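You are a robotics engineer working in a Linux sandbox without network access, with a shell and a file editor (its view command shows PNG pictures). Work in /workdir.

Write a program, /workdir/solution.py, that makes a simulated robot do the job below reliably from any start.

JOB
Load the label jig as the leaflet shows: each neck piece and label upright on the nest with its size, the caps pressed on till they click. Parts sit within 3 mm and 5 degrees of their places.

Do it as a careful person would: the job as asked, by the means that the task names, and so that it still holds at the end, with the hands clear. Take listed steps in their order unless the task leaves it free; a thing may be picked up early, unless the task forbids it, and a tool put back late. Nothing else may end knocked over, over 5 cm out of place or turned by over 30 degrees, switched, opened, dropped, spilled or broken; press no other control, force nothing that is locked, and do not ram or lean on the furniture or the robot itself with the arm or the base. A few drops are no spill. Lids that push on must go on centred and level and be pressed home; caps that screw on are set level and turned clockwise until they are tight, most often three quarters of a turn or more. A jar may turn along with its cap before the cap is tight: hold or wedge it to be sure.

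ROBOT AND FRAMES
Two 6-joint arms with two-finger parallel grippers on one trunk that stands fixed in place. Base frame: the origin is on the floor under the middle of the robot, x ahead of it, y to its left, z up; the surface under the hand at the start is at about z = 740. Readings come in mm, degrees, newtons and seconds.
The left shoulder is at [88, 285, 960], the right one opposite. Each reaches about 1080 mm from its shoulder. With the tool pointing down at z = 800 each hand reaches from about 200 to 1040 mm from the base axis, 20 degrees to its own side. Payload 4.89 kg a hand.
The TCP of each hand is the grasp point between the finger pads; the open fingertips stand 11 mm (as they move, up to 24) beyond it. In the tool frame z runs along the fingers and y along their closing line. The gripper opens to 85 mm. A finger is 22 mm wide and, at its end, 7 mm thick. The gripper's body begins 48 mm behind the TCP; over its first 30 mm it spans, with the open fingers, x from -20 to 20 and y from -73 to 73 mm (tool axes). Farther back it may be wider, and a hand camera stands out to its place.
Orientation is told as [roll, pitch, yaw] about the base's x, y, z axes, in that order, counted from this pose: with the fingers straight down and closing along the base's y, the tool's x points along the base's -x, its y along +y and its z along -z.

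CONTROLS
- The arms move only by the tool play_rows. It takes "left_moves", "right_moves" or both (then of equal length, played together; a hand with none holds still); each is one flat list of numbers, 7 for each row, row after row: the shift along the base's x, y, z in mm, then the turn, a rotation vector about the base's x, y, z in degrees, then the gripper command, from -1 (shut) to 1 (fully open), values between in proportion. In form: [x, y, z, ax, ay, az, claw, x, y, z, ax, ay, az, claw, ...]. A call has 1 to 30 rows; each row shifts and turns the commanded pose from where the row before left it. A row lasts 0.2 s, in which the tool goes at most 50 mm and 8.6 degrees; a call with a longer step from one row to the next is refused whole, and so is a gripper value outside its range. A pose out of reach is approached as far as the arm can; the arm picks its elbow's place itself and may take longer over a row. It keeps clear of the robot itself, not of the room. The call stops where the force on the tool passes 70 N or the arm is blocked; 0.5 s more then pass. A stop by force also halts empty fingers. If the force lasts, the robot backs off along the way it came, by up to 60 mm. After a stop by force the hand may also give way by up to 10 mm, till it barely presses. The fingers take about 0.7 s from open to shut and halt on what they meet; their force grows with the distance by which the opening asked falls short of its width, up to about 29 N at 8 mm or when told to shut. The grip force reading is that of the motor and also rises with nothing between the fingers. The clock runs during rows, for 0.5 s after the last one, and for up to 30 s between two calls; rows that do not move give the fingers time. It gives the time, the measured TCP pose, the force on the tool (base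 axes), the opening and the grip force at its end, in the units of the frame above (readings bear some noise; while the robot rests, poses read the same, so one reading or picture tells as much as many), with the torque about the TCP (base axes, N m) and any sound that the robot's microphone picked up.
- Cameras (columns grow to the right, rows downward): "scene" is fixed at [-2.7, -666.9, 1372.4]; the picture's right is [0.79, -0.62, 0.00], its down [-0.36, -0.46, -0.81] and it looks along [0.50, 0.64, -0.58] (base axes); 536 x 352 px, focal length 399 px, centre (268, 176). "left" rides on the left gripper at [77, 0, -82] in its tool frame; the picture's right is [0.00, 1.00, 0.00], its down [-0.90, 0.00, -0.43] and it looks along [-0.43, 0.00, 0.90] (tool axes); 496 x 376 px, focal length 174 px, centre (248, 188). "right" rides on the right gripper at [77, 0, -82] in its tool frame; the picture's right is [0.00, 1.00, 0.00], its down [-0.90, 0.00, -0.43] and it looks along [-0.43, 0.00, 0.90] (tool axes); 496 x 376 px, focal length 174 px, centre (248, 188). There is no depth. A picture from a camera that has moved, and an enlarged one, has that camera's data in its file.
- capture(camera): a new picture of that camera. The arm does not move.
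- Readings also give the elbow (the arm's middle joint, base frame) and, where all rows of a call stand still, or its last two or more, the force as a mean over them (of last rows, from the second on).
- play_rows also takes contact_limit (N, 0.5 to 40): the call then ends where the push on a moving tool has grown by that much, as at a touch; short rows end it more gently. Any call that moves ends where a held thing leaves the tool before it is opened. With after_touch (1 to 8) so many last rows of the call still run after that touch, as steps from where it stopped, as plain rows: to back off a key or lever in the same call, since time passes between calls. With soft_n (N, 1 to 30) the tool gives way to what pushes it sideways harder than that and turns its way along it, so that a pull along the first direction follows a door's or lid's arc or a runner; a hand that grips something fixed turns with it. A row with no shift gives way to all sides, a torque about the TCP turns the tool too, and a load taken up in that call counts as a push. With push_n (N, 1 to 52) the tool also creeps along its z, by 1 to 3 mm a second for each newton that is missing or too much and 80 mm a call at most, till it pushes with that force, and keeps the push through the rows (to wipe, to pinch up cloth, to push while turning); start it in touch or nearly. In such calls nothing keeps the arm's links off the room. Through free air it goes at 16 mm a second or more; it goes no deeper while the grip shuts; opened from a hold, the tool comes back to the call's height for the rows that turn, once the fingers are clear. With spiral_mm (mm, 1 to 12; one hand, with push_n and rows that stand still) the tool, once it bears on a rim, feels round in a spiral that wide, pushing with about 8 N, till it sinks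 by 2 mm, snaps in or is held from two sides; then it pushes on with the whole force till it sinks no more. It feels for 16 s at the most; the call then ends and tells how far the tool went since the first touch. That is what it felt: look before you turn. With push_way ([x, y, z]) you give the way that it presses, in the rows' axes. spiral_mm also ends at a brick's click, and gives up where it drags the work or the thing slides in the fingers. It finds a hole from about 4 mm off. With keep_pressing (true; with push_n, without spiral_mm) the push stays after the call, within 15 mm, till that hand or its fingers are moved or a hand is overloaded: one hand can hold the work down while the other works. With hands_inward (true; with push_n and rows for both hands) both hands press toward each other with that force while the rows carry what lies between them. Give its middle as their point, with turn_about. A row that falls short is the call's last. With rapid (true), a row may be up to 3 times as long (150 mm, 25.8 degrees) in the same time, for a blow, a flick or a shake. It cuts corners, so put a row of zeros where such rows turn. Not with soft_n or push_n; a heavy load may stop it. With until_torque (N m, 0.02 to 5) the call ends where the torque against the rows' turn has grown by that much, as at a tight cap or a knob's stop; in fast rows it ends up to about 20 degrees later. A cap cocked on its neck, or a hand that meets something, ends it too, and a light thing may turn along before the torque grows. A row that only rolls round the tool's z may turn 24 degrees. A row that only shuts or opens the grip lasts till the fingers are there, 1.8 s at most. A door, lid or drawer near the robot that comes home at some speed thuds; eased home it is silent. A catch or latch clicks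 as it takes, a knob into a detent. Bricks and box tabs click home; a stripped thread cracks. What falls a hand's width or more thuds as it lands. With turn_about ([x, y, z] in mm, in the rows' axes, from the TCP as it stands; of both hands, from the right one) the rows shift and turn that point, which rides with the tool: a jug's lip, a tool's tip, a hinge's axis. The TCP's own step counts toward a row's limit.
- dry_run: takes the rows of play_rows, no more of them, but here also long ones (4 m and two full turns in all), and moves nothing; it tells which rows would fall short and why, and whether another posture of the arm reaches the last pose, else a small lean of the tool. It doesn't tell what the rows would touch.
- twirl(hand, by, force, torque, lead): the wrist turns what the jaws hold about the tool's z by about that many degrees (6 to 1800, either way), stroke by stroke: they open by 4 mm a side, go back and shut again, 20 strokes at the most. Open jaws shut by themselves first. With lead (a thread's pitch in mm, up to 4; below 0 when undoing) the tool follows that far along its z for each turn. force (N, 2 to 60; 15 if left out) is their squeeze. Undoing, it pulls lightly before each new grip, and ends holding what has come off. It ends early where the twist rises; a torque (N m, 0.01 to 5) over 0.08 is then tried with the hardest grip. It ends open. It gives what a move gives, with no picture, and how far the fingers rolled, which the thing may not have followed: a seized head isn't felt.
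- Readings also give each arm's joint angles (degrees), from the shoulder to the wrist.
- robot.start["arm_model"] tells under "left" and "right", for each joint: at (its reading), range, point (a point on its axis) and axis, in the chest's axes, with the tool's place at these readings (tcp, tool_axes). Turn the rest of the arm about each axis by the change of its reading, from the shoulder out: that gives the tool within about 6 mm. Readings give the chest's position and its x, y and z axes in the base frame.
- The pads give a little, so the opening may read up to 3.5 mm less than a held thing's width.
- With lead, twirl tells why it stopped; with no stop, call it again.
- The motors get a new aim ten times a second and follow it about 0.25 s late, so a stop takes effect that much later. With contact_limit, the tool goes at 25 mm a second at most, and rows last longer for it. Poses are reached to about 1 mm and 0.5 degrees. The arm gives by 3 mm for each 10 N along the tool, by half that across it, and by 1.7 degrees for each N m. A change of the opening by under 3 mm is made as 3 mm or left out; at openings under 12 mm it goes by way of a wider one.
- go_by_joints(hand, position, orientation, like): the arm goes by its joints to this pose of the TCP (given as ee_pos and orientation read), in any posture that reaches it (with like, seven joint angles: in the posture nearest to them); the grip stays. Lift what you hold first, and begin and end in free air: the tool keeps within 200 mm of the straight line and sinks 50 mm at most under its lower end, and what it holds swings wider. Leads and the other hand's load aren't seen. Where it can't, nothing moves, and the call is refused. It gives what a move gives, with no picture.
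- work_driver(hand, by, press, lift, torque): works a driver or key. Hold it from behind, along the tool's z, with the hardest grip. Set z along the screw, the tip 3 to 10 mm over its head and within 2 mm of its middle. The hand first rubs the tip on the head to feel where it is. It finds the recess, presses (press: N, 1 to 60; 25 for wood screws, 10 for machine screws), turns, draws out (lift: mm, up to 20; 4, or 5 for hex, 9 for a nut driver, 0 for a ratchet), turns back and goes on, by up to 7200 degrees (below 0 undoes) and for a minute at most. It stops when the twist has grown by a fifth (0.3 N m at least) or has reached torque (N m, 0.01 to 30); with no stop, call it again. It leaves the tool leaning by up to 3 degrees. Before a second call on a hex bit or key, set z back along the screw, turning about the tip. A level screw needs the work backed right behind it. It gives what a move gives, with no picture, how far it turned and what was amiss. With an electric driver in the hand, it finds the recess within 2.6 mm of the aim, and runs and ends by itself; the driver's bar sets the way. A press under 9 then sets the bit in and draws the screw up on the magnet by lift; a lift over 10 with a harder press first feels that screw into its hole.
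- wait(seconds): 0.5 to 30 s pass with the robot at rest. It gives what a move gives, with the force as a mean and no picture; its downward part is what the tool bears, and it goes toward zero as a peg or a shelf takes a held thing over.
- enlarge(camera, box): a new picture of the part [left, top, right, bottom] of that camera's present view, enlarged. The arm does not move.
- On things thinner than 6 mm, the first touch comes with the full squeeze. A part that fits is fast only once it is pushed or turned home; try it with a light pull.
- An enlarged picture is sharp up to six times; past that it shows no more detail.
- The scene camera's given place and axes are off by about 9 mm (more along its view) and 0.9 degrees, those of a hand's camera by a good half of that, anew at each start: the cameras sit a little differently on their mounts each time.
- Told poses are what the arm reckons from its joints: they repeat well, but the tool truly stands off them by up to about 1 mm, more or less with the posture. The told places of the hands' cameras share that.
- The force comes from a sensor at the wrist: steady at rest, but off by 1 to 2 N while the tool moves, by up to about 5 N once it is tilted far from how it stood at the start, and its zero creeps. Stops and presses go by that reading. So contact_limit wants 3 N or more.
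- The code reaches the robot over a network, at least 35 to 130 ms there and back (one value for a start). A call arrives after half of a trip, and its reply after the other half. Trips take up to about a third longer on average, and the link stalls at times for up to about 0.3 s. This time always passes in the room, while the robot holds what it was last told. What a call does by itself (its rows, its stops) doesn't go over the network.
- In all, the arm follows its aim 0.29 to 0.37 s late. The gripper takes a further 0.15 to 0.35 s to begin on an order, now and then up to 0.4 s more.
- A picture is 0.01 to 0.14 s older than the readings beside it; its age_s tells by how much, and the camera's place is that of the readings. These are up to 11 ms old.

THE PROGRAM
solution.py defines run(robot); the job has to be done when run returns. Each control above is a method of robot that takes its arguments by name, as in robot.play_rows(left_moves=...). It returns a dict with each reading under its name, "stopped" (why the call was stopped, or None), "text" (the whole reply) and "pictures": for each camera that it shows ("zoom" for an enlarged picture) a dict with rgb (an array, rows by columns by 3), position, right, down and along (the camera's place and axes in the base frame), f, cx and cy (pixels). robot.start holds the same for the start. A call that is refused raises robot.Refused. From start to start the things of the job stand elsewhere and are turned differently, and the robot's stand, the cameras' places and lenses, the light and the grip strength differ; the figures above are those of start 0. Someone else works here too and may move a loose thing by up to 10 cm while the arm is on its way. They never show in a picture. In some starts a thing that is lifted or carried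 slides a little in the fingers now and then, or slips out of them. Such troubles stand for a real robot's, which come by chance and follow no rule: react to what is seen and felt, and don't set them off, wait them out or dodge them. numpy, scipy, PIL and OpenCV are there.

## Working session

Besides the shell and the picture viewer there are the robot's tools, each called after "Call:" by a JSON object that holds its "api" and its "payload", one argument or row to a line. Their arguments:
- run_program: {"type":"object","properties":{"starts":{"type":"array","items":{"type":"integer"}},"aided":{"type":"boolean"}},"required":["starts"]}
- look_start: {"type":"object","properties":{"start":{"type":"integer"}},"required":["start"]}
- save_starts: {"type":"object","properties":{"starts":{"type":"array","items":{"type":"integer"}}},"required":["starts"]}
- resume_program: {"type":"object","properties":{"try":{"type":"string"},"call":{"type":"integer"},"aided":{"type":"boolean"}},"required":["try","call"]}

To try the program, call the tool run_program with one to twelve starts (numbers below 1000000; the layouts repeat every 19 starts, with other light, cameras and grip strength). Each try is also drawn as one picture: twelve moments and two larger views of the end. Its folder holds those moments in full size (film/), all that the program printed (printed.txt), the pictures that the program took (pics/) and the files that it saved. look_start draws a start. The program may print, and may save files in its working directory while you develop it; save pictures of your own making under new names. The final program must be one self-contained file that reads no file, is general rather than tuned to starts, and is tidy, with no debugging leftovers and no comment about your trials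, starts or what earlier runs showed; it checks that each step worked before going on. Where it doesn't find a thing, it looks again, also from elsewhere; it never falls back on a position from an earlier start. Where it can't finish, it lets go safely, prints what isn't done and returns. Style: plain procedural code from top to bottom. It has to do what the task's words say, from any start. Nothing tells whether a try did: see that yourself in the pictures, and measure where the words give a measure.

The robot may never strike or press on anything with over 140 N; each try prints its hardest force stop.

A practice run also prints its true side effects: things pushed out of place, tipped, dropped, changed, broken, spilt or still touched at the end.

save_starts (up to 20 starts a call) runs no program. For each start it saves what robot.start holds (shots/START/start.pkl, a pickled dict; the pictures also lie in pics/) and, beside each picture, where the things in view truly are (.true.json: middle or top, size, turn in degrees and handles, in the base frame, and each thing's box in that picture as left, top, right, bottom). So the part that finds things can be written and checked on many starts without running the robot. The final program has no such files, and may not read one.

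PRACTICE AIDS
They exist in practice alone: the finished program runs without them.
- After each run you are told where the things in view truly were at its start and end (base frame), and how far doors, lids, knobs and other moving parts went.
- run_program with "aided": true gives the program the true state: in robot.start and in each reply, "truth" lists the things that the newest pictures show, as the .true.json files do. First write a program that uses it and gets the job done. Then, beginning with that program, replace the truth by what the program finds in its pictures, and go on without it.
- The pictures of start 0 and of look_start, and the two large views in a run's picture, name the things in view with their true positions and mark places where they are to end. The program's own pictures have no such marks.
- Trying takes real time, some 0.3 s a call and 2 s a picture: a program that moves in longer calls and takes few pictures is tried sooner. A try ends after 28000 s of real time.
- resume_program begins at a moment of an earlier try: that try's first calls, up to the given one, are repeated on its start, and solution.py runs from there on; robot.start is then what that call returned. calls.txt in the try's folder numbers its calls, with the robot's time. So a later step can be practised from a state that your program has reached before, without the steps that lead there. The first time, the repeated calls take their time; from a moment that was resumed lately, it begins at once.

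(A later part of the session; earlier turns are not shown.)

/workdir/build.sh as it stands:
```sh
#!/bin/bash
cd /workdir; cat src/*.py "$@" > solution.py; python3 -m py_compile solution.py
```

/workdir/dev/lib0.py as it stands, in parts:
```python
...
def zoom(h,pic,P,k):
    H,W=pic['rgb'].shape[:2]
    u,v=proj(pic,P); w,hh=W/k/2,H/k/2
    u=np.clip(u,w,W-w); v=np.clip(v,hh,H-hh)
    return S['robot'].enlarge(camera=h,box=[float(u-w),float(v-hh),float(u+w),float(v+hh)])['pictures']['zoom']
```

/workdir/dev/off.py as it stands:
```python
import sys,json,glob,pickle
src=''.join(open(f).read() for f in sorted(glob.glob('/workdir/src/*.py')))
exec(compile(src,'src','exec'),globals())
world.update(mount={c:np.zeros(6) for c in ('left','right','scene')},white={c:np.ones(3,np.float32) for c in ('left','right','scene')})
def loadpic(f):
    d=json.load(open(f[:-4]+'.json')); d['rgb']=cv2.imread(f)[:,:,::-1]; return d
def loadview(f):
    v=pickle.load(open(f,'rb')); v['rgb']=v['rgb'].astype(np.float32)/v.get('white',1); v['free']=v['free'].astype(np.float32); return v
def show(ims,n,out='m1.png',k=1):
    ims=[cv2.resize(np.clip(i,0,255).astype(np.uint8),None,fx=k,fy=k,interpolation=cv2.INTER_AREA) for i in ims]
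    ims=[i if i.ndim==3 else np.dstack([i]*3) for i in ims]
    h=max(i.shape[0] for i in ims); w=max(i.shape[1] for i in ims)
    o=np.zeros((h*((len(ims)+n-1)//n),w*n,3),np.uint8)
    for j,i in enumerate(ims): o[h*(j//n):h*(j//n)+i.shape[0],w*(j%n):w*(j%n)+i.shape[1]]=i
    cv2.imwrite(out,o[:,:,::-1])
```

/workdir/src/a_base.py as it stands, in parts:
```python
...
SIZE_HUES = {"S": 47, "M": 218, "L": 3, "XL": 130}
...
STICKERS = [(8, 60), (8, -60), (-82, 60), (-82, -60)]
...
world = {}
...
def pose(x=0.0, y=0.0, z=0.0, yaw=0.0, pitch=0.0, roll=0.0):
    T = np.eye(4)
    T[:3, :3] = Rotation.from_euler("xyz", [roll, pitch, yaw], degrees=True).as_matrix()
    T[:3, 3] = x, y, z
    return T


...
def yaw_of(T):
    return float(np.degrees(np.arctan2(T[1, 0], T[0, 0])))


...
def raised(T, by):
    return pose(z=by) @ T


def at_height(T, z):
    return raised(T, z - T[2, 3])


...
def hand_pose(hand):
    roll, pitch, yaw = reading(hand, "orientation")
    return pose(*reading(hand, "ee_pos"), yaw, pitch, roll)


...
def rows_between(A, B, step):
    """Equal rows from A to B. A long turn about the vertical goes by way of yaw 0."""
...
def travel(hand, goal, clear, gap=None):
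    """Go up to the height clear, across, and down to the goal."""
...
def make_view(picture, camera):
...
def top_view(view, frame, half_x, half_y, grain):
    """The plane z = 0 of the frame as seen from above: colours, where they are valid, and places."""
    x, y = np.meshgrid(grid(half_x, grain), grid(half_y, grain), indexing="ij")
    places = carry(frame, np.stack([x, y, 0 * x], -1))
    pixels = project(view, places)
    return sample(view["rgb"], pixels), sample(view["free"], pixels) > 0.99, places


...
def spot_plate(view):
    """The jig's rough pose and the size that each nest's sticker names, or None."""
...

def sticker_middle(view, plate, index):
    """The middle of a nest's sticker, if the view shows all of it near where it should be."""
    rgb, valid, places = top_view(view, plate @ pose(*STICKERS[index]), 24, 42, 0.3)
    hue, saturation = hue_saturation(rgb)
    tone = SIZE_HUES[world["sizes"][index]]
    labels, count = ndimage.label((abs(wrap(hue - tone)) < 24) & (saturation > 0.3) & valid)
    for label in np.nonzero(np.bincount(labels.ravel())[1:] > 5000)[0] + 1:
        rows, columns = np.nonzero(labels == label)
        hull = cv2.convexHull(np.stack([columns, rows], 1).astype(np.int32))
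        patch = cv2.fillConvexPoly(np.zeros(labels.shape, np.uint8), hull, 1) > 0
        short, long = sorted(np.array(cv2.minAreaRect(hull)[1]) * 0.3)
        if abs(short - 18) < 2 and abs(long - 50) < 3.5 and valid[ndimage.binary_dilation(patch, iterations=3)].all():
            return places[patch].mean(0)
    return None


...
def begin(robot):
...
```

View /workdir/m1.png

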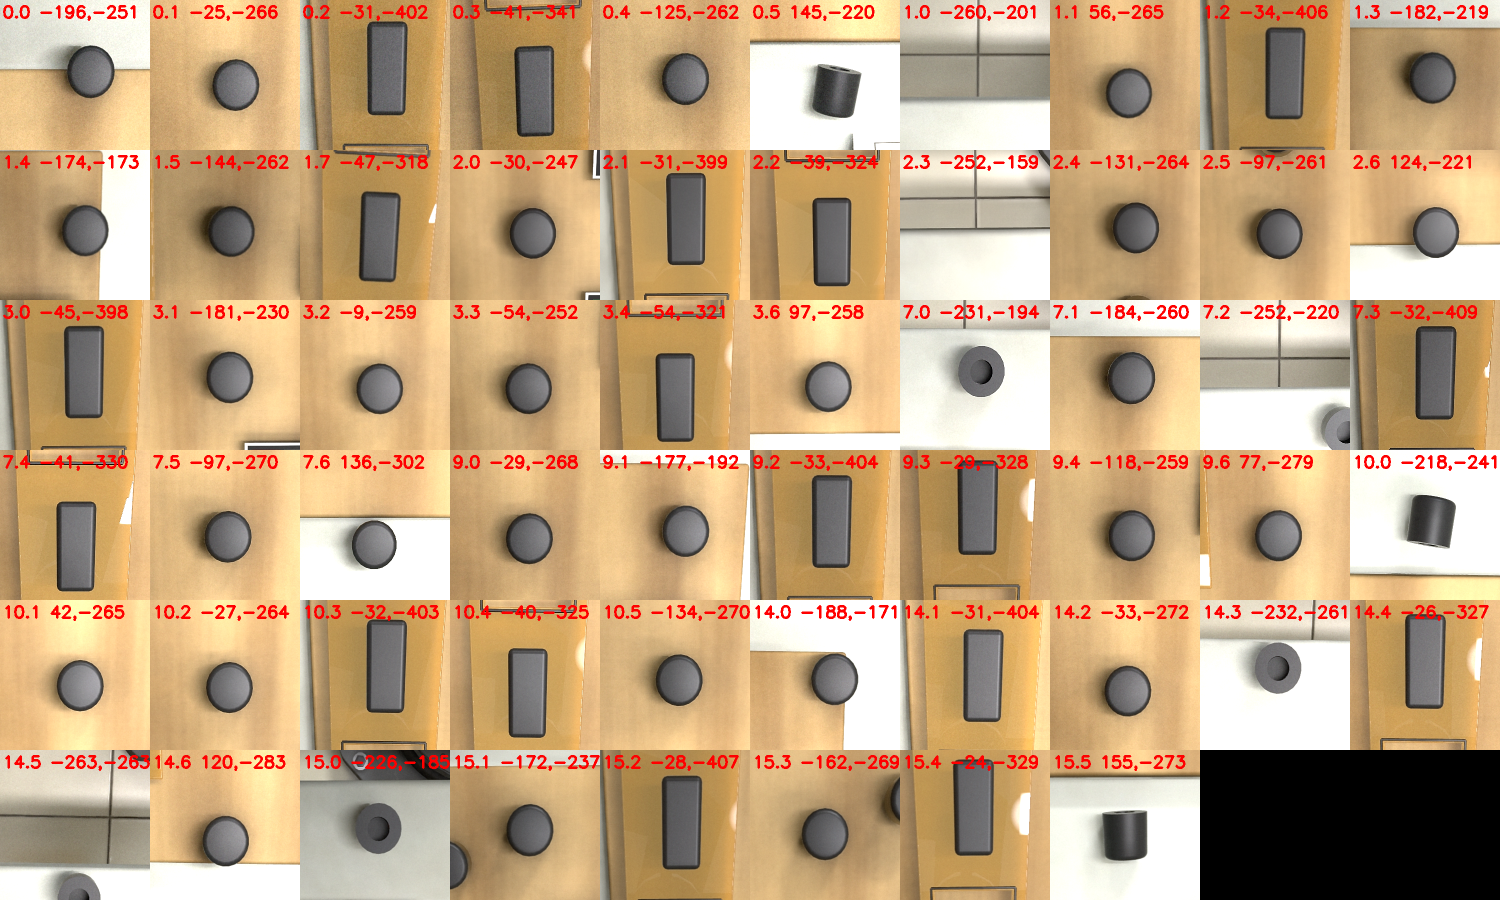

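View /workdir/m2.png

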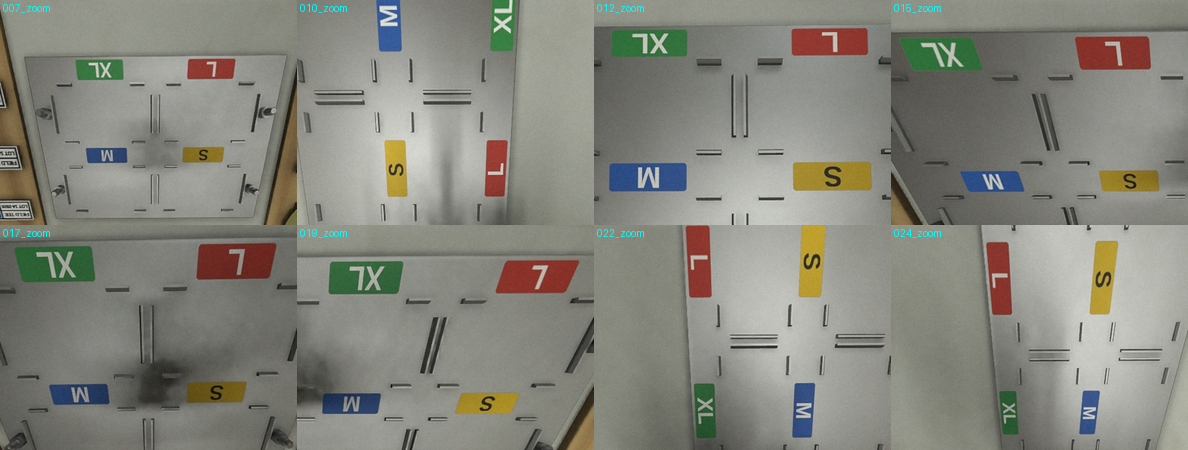

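```bash
cd /workdir && cat > /tmp/a.py <<'E'
exec(open('dev/off.py').read())
fs=sorted(glob.glob('runs/014_start5/pics/*zoom.png'))
views=[make_view(loadpic(f),'scene') for f in fs]
r=spot_plate(views[0]); print(r and (r[0][:3,3],yaw_of(r[0]),r[1]))
plate,world['sizes']=r
bare,_,_=top_view(views[0], plate, 90, 130, 2); bare = bare[(bare.max(-1) < 235) & (bare.min(-1) > 60)]
white = np.median(bare / bare.mean(-1, keepdims=True), 0); print(white)
ims=[]
for v in views:
    v=dict(v,rgb=v['rgb']/white)
    print([None if (m:=sticker_middle(v,plate,i)) is None else np.round(m[:2],1).tolist() for i in range(4)])
    for i in range(4): ims.append(top_view(v, plate @ pose(*STICKERS[i]), 24, 42, 0.3)[0]*1.3)
show(ims,8,k=.5)
E
python3 /tmp/a.py
```

```text
(array([490. , -42.5, 752. ]), 0.0, ['S', 'M', 'L', 'XL'])
[1.0089362 1.0173672 0.9736891]
[[499.1, 19.5], [499.9, -107.7], [403.6, 18.9], [404.5, -108.4]]
[None, None, None, None]
[None, None, None, None]
[None, None, None, None]
[None, None, None, None]
[None, None, None, [403.5, -101.0]]
[None, None, None, None]
[None, [512.7, -107.7], [416.5, 19.2], [417.3, -108.2]]
[None, None, None, None]
```

```bash
cd /workdir && cat dev/d2.py dev/reach.py; echo; cut -c1-420 runs/013_start0/printed.txt | head -30; cut -c1-600 runs/012_start0/printed.txt | head -12
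```

```text
def run(robot):
    begin(robot)
    out=open('reach.txt','w')
    for hand,other in (('right','left'),('left','right')):
      s=-SIDE[hand]
      for pk in ((480,560,1150),(600,420,1250),(430,700,1020)):
        travel(hand,pose(450,-s*200,950),0)
        travel(other,pose(pk[0],s*pk[1],pk[2]),0)
        travel(hand,pose(420,s*50,880),0)
        for z,yaw in ((772,90),(772,-90),(850,0)):
          print(hand,pk,z,yaw,file=out)
          for x in (300,260,220):
            line=''
            for y in (150,250,330,400,470,540):
                rows=rows_between(hand_pose(hand),pose(x,s*y,z,yaw),45)
                r=robot.dry_run(**{hand+'_moves':[float(v) for row in rows for v in (*row,1)]})
                line+=' | '+r['text'].replace('\n',' ')
            print(x,line,file=out)
import re,sys
for l in open(sys.argv[1]):
    if '|' not in l: print('\n'+l.strip(),end=': '); continue
    p=l.split('|'); o=[]
    for t in p[1:]:
        o.append('o' if 'every' in t else 'B' if "robot's body" in t else 'A' if 'other' in t.split(';')[0] else '?')
    print(p[0]+''.join(o),end='  ')

Traceback (most recent call last):
  File "solution.py", line 390, in run
    travel(other,pose(pk[0],s*pk[1],pk[2]),0)
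    ~~~~~~^^^^^^^^^^^^^^^^^^^^^^^^^^^^^^^^^^^
  File "solution.py", line 150, in travel
    raise Trouble(f"the {hand} hand was stopped on its way: {stopped}")
<run_path>.Trouble: the left hand was stopped on its way: stopped in row 5 (left hand): the arm was blocked; the commanded pose is now the measured one
```

```bash
cd /workdir && python3 - <<'E'
s=open('src/a_base.py').read()
s=s.replace('''def sticker_middle(view, plate, index):
    """The middle of a nest's sticker, if the view shows all of it near where it should be."""
    rgb, valid, places = top_view(view, plate @ pose(*STICKERS[index]), 24, 42, 0.3)''','''def sticker_middle(view, plate, index):
    """The middle of a nest's sticker, if the view shows all of it near where it should be."""
    rgb, valid, places = top_view(view, plate @ pose(*STICKERS[index]), 36, 54, 0.3)''')
s=s.replace('''        if abs(short - 18) < 2 and abs(long - 50) < 3.5 and valid[ndimage.binary_dilation(patch, iterations=3)].all():
''','''        whole = abs(long / short - 50 / 18) < 0.3 and abs(long - 50) < 10
        if whole and (valid & inner)[ndimage.binary_dilation(patch, iterations=3)].all():
''')
s=s.replace('''    tone = SIZE_HUES[world["sizes"][index]]
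''','''    tone = SIZE_HUES[world["sizes"][index]]
    inner = ndimage.binary_erosion(np.ones_like(valid))
''')
open('src/a_base.py','w').write(s)
E
cat > dev/d2.py <<'E'
def ok(hand,G):
    here=hand_pose(hand); H=G@pose(z=50)
    rows=rows_between(here,at_height(H,here[2,3]),200)+rows_between(at_height(H,here[2,3]),raised(G,50),100)+rows_between(raised(G,50),G,30)
    if len(rows)>30: return '#',''
    t=world['robot'].dry_run(**{hand+'_moves':[float(v) for row in rows for v in (*row,1)]})['text']
    return ('o' if 'every' in t else '.'),t
def run(robot):
    begin(robot)
    out=open('reach.txt','w')
    travel('left',pose(450,300,920),0); travel('right',pose(450,-300,920),0)
    for hand,x,y,yaws in (('left',282,414,(-90,90)),('left',265,428,(-85,95)),('left',249,378,(65,-115)),('left',259,276,(116,-64)),('left',255,244,(135,-45)),('left',248,249,(-90,90)),('left',250,440,(-90,90)),
                     ('right',219,-185,range(-150,181,30)),('right',314,-294,range(-150,181,30)),('right',314,-414,range(-150,181,30)),('right',260,-400,range(-150,181,30)),('right',315,-347,(-90,90)),('right',420,-350,range(-150,181,30)),('right',600,-270,range(-150,181,30)),('right',745,-400,range(-150,181,30))):
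        print(hand,x,y,end=': ',file=out)
        for yaw in yaws:
            line=''
            for p in (-33,-15,0,10,20,30,45,57):
                G=pose(x,y,749+11*abs(np.sin(np.radians(p))),yaw,p)@pose(z=22)
                c,t=ok(hand,G); line+=c
                if p==0 and x==282: print(t)
            print(yaw,line,end=' ',file=out)
        print(file=out)
E
./build.sh dev/d2.py
```

```text
(no output)
```

Call:
{"api": "run_program", "payload": {
  "starts": [0]
}}

```text
start 0: the program ran to its end; ended at 48 s after 802 calls; force stops 0; side effects: none; picture: runs/015_start0/film.png
truly, at the start (base frame, mm): label jig plate middle [445.0, 50.0, 757.0], turned -90.0 degrees; silicone pad middle [368.0, 414.0, 752.0], turned -90.0 degrees; small neck piece middle [535.0, 277.0, 756.0], turned -90.0 degrees; small neck label middle [385.0, -147.0, 755.0], turned -90.0 degrees; silicone pad middle [368.0, 276.0, 752.0], turned -90.0 degrees; medium neck piece middle [452.0, 277.0, 756.0], turned -90.0 degrees; medium neck label middle [525.0, -147.0, 755.0], turned -90.0 degrees; silicone pad middle [282.0, 414.0, 752.0], turned -90.0 degrees; large neck piece middle [535.0, 413.0, 756.0], turned -90.0 degrees; large neck label middle [315.0, -147.0, 755.0], turned -90.0 degrees; silicone pad middle [259.0, 276.0, 752.0], turned 116.0 degrees; extra large neck piece middle [452.0, 413.0, 756.0], turned -90.0 degrees; extra large neck label middle [455.0, -147.0, 755.0], turned -90.0 degrees; window guide middle [407.0, -289.0, 765.0], turned -178.0 degrees; window guide middle [410.0, -350.0, 765.0], turned 0.0 degrees; clamp cap middle [593.0, -168.0, 749.0], turned 46.0 degrees
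truly, at the end (base frame, mm): label jig plate middle [445.0, 50.0, 757.0], turned -90.0 degrees; silicone pad middle [368.0, 414.0, 752.0], turned -90.0 degrees; small neck piece middle [535.0, 277.0, 756.0], turned -90.0 degrees; small neck label middle [385.0, -147.0, 755.0], turned -90.0 degrees; silicone pad middle [368.0, 276.0, 752.0], turned -90.0 degrees; medium neck piece middle [452.0, 277.0, 756.0], turned -90.0 degrees; medium neck label middle [525.0, -147.0, 755.0], turned -90.0 degrees; silicone pad middle [282.0, 414.0, 752.0], turned -90.0 degrees; large neck piece middle [535.0, 413.0, 756.0], turned -90.0 degrees; large neck label middle [315.0, -147.0, 755.0], turned -90.0 degrees; silicone pad middle [259.0, 276.0, 752.0], turned 116.0 degrees; extra large neck piece middle [452.0, 413.0, 756.0], turned -90.0 degrees; extra large neck label middle [455.0, -147.0, 755.0], turned -90.0 degrees; window guide middle [407.0, -289.0, 765.0], turned -178.0 degrees; window guide middle [410.0, -350.0, 765.0], turned 0.0 degrees; clamp cap middle [593.0, -168.0, 749.0], turned 46.0 degrees
left hand would fall short: row 13, 14, 15 (row 13: the arm would meet the robot's body; short by 32.0 mm and 0.0 degrees; another posture of the arm reaches the last pose)
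left hand would fall short: row 13, 14, 15 (row 13: the arm would meet the robot's body; short by 32.0 mm and 0.0 degrees; another posture of the arm reaches the last pose)
```

```bash
cd /workdir && cat runs/015_start0/reach.txt
```

```text
left 282 414: -90 o.....oo 90 ......oo 
left 265 428: -85 ......oo 95 ........ 
left 249 378: 65 ......oo -115 o....... 
left 259 276: 116 oo...... -64 ...ooooo 
left 255 244: 135 oo...... -45 ...ooooo 
left 248 249: -90 ...ooooo 90 oo...... 
left 250 440: -90 .......o 90 .......o 
right 219 -185: -150 ........ -120 ooo..... -90 ........ -60 ..o..... -30 .ooooooo 0 ..oooooo 30 ..oooooo 60 ..oooooo 90 ........ 120 ..o..... 150 ooooo... 180 ooo..... 
right 314 -294: -150 ooo..... -120 ooo..... -90 ooo..... -60 oooooooo -30 ..oooooo 0 ..oooooo 30 ..oooooo 60 ..oooooo 90 ..oooooo 120 oooooooo 150 ooo..... 180 ........ 
right 314 -414: -150 oo...... -120 oo...... -90 o....ooo -60 ...ooooo -30 ...ooooo 0 ...ooooo 30 ...ooooo 60 ...ooooo 90 o....ooo 120 oo...... 150 ........ 180 ........ 
right 260 -400: -150 o....... -120 o....... -90 ........ -60 .....ooo -30 ....oooo 0 ....oooo 30 ....oooo 60 .....ooo 90 ......oo 120 o....... 150 ........ 180 ........ 
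right 315 -347: -90 oo....oo 90 ...ooooo 
right 420 -350: -150 ooooo... -120 oooooooo -90 oooooooo -60 oooooooo -30 oooooooo 0 .ooooooo 30 .ooooooo 60 oooooooo 90 oooooooo 120 oooooooo 150 oooooo.. 180 ........ 
right 600 -270: -150 oooooooo -120 oooooooo -90 oooooooo -60 oooooooo -30 oooooooo 0 oooooooo 30 oooooooo 60 oooooooo 90 oooooooo 120 oooooooo 150 oooooooo 180 ........ 
right 745 -400: -150 oooooooo -120 oooooooo -90 oooooooo -60 oooooooo -30 oooooo.. 0 oooooo.. 30 oooooo.. 60 oooooooo 90 oooooooo 120 oooooooo 150 oooooooo 180 ........ 
```

```bash
cd /workdir && cat > /tmp/a.py <<'E'
exec(open('dev/off.py').read())
ims=[]
for s,n in ((0,5),(10,0),(15,5),(7,0),(15,0),(0,0),(7,6),(15,3)):
    for k in range(3):
        v=loadview(f'runs/014_start{s}/cap{n}_{k}.pkl'); ims.append((np.clip(v['rgb'][38:338,98:398]/255,0,1)**0.6*290))
show(ims,6,k=.8)
ims=[]
for s in (0,1,2,3,7,9,10,14,15):
    for n in ('right_survey0','right_survey1'):
        ims.append(loadview(f'runs/014_start{s}/{n}.pkl')['rgb']*1.2)
show(ims,6,'m2.png',k=.55)
E
python3 /tmp/a.py
```

```text
(no output)
```

View /workdir/m1.png

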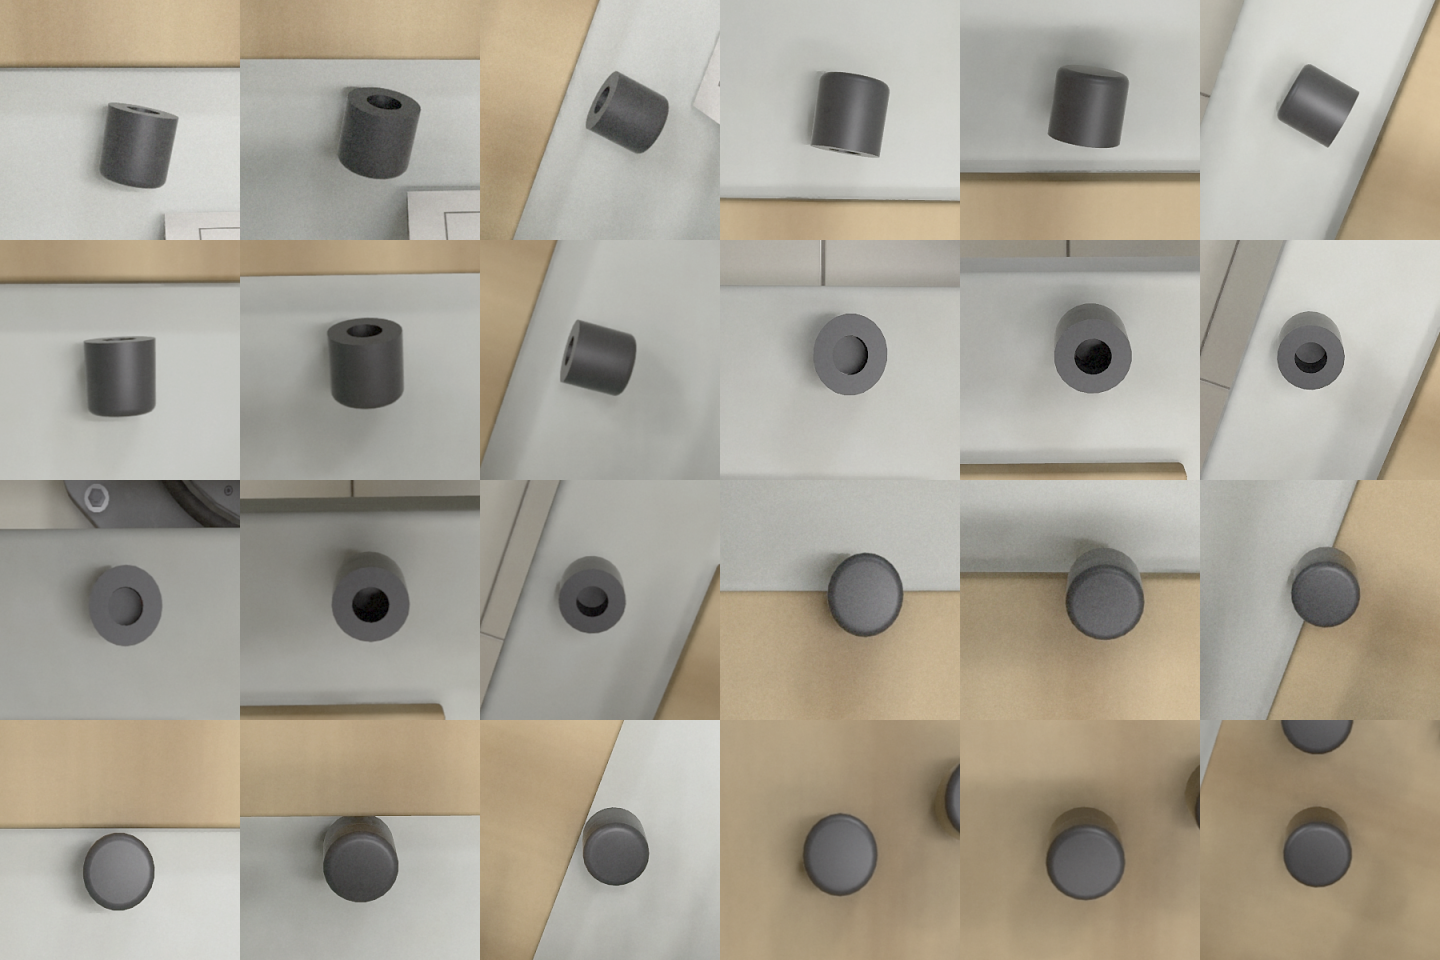

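View /workdir/m2.png

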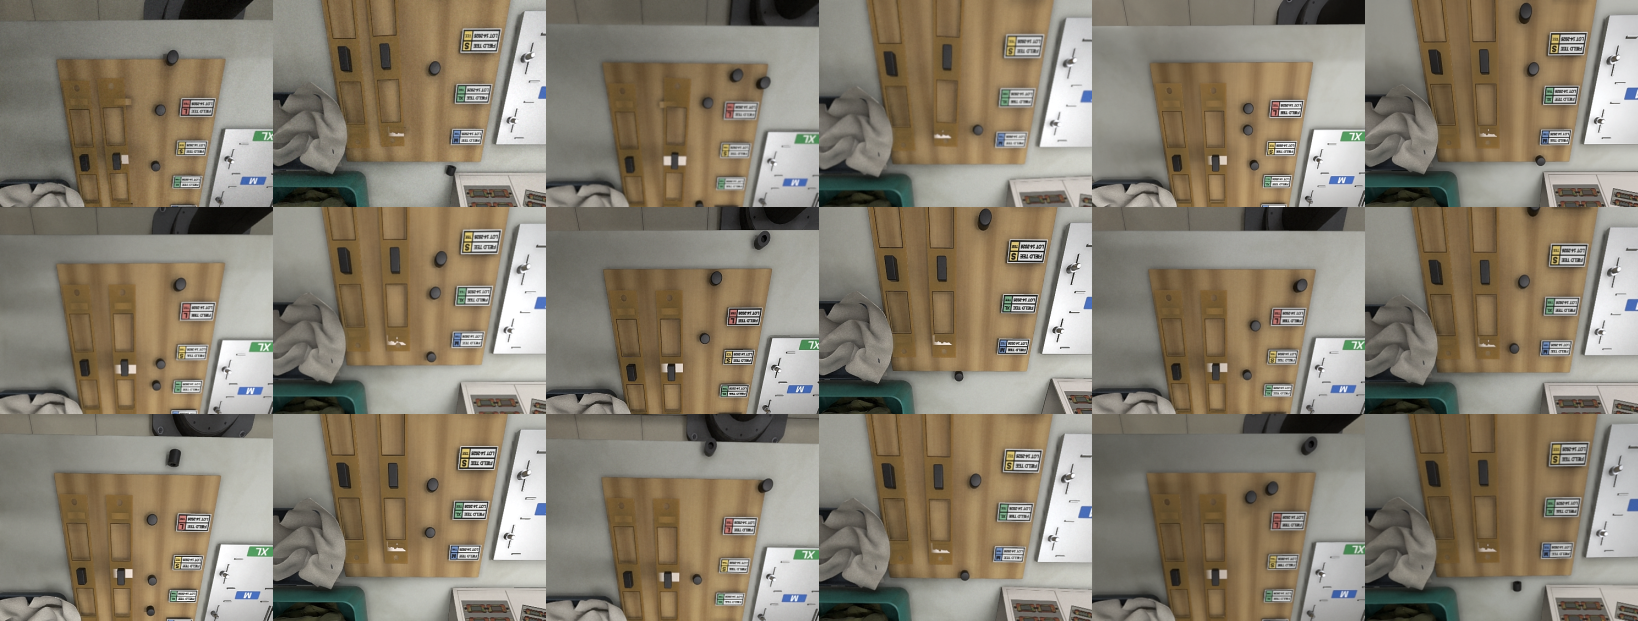

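```bash
cd /workdir
cat > /tmp/a.py <<'E'
exec(open('dev/off.py').read())
ims=[]
for f in ('014_start7/right_survey1','011_start7/right_survey','014_start7/left_survey1'):
    v=loadview(f'runs/{f}.pkl'); im=cv2.resize(np.clip(v['rgb']*1.4,0,255).astype(np.uint8),None,fx=1,fy=1); ims.append(im)
    print(f,np.round(v['T'][:3,3]-v['plate'][:3,3]))
s=loadpic('shots/7/pics/000_scene.png'); ims.append(s['rgb'])
show(ims,2,k=1.5)
E
python3 /tmp/a.py
```

```text
014_start7/right_survey1 [  24. -305.  333.]
011_start7/right_survey [  -4. -314.  374.]
014_start7/left_survey1 [ 24. 300. 335.]
```

View /workdir/m1.png

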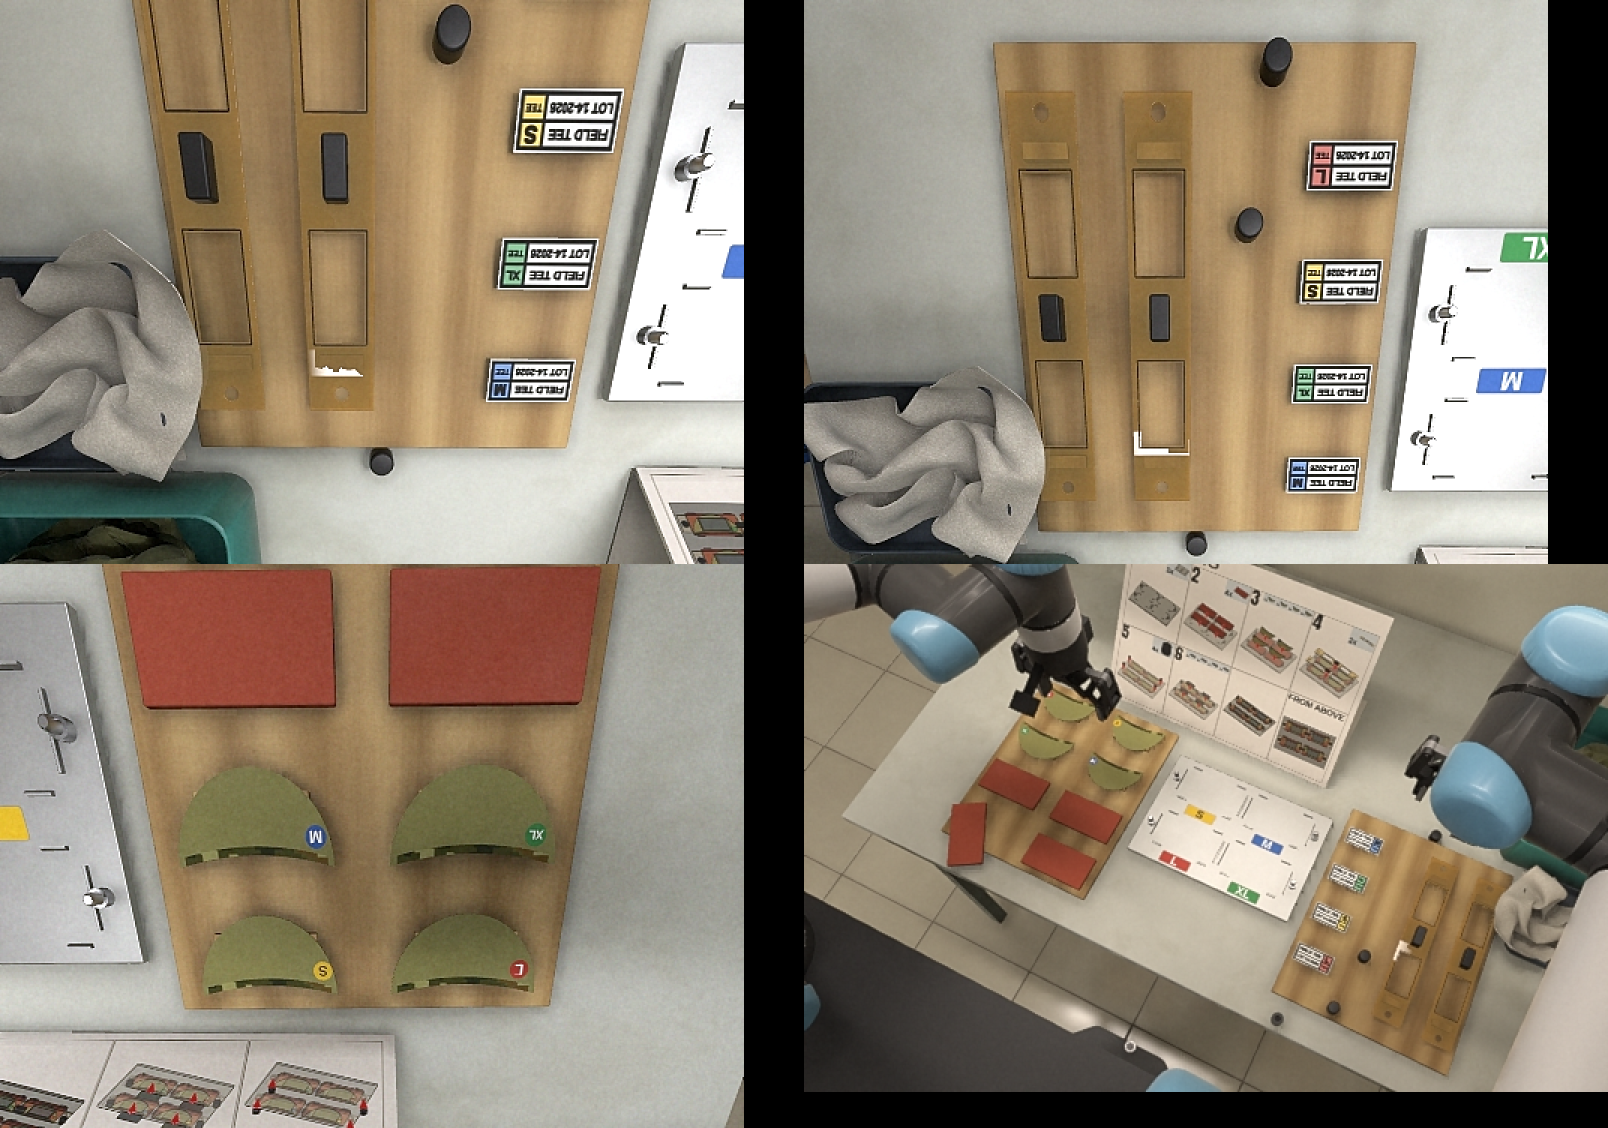

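```bash
cd /workdir && cat > /tmp/a.py <<'E'
exec(open('dev/off.py').read())
def ray(v,p):
    d=np.array([(p[0]-v['cx']+.5)/v['f'],(p[1]-v['cy']+.5)/v['f'],1]); return v['T'][:3,3]-v['plate'][:3,3],v['T'][:3,:3]@d
def hit(v,p,z): o,d=ray(v,p); return np.round(o+d*(z-o[2])/d[2])
def tri(a,b):
    (o1,d1),(o2,d2)=a,b; t=np.linalg.lstsq(np.stack([d1,-d2],1),o2-o1,rcond=None)[0]; return np.round(o1+t[0]*d1),np.round(o2+t[1]*d2)
A,B,C=[loadview(f'runs/{f}.pkl') for f in ('014_start7/right_survey1','011_start7/right_survey','014_start7/left_survey1')]
print(hit(A,(637/1.5,468/1.5),-12),hit(C,(395/1.5,472/1.5),-12),hit(B,((1421-804)/1.5,547/1.5),-12))
for pa,pb in (((164,419),(1010,510)),((105,230),(982,367)),((162,481),(1003,562))):
    print(tri(ray(A,np.array(pa)/1.5),ray(B,(np.array(pb)-[804,0])/1.5)))
ims=[]
for s in (0,1,2,3,7,9,10,14,15):
    for n,y in (('right_survey1',-300),('left_survey1',300)):
        v=loadview(f'runs/014_start{s}/{n}.pkl')
        ims.append(top_view(v,v['plate']@pose(170,y,-12),60,200,1.0)[0][::-1,::-1]*1.3)
show([ims[i^1] for i in range(len(ims))],4)
E
python3 /tmp/a.py
```

```text
[148. -99. -12.] [155. 317. -12.] [ 147. -100.  -12.]
(array([ 102., -439.,   26.]), array([ 102., -440.,   26.]))
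(array([  -2., -436.,   61.]), array([  -2., -435.,   60.]))
(array([ 149., -454.,   14.]), array([ 150., -454.,   15.]))
```

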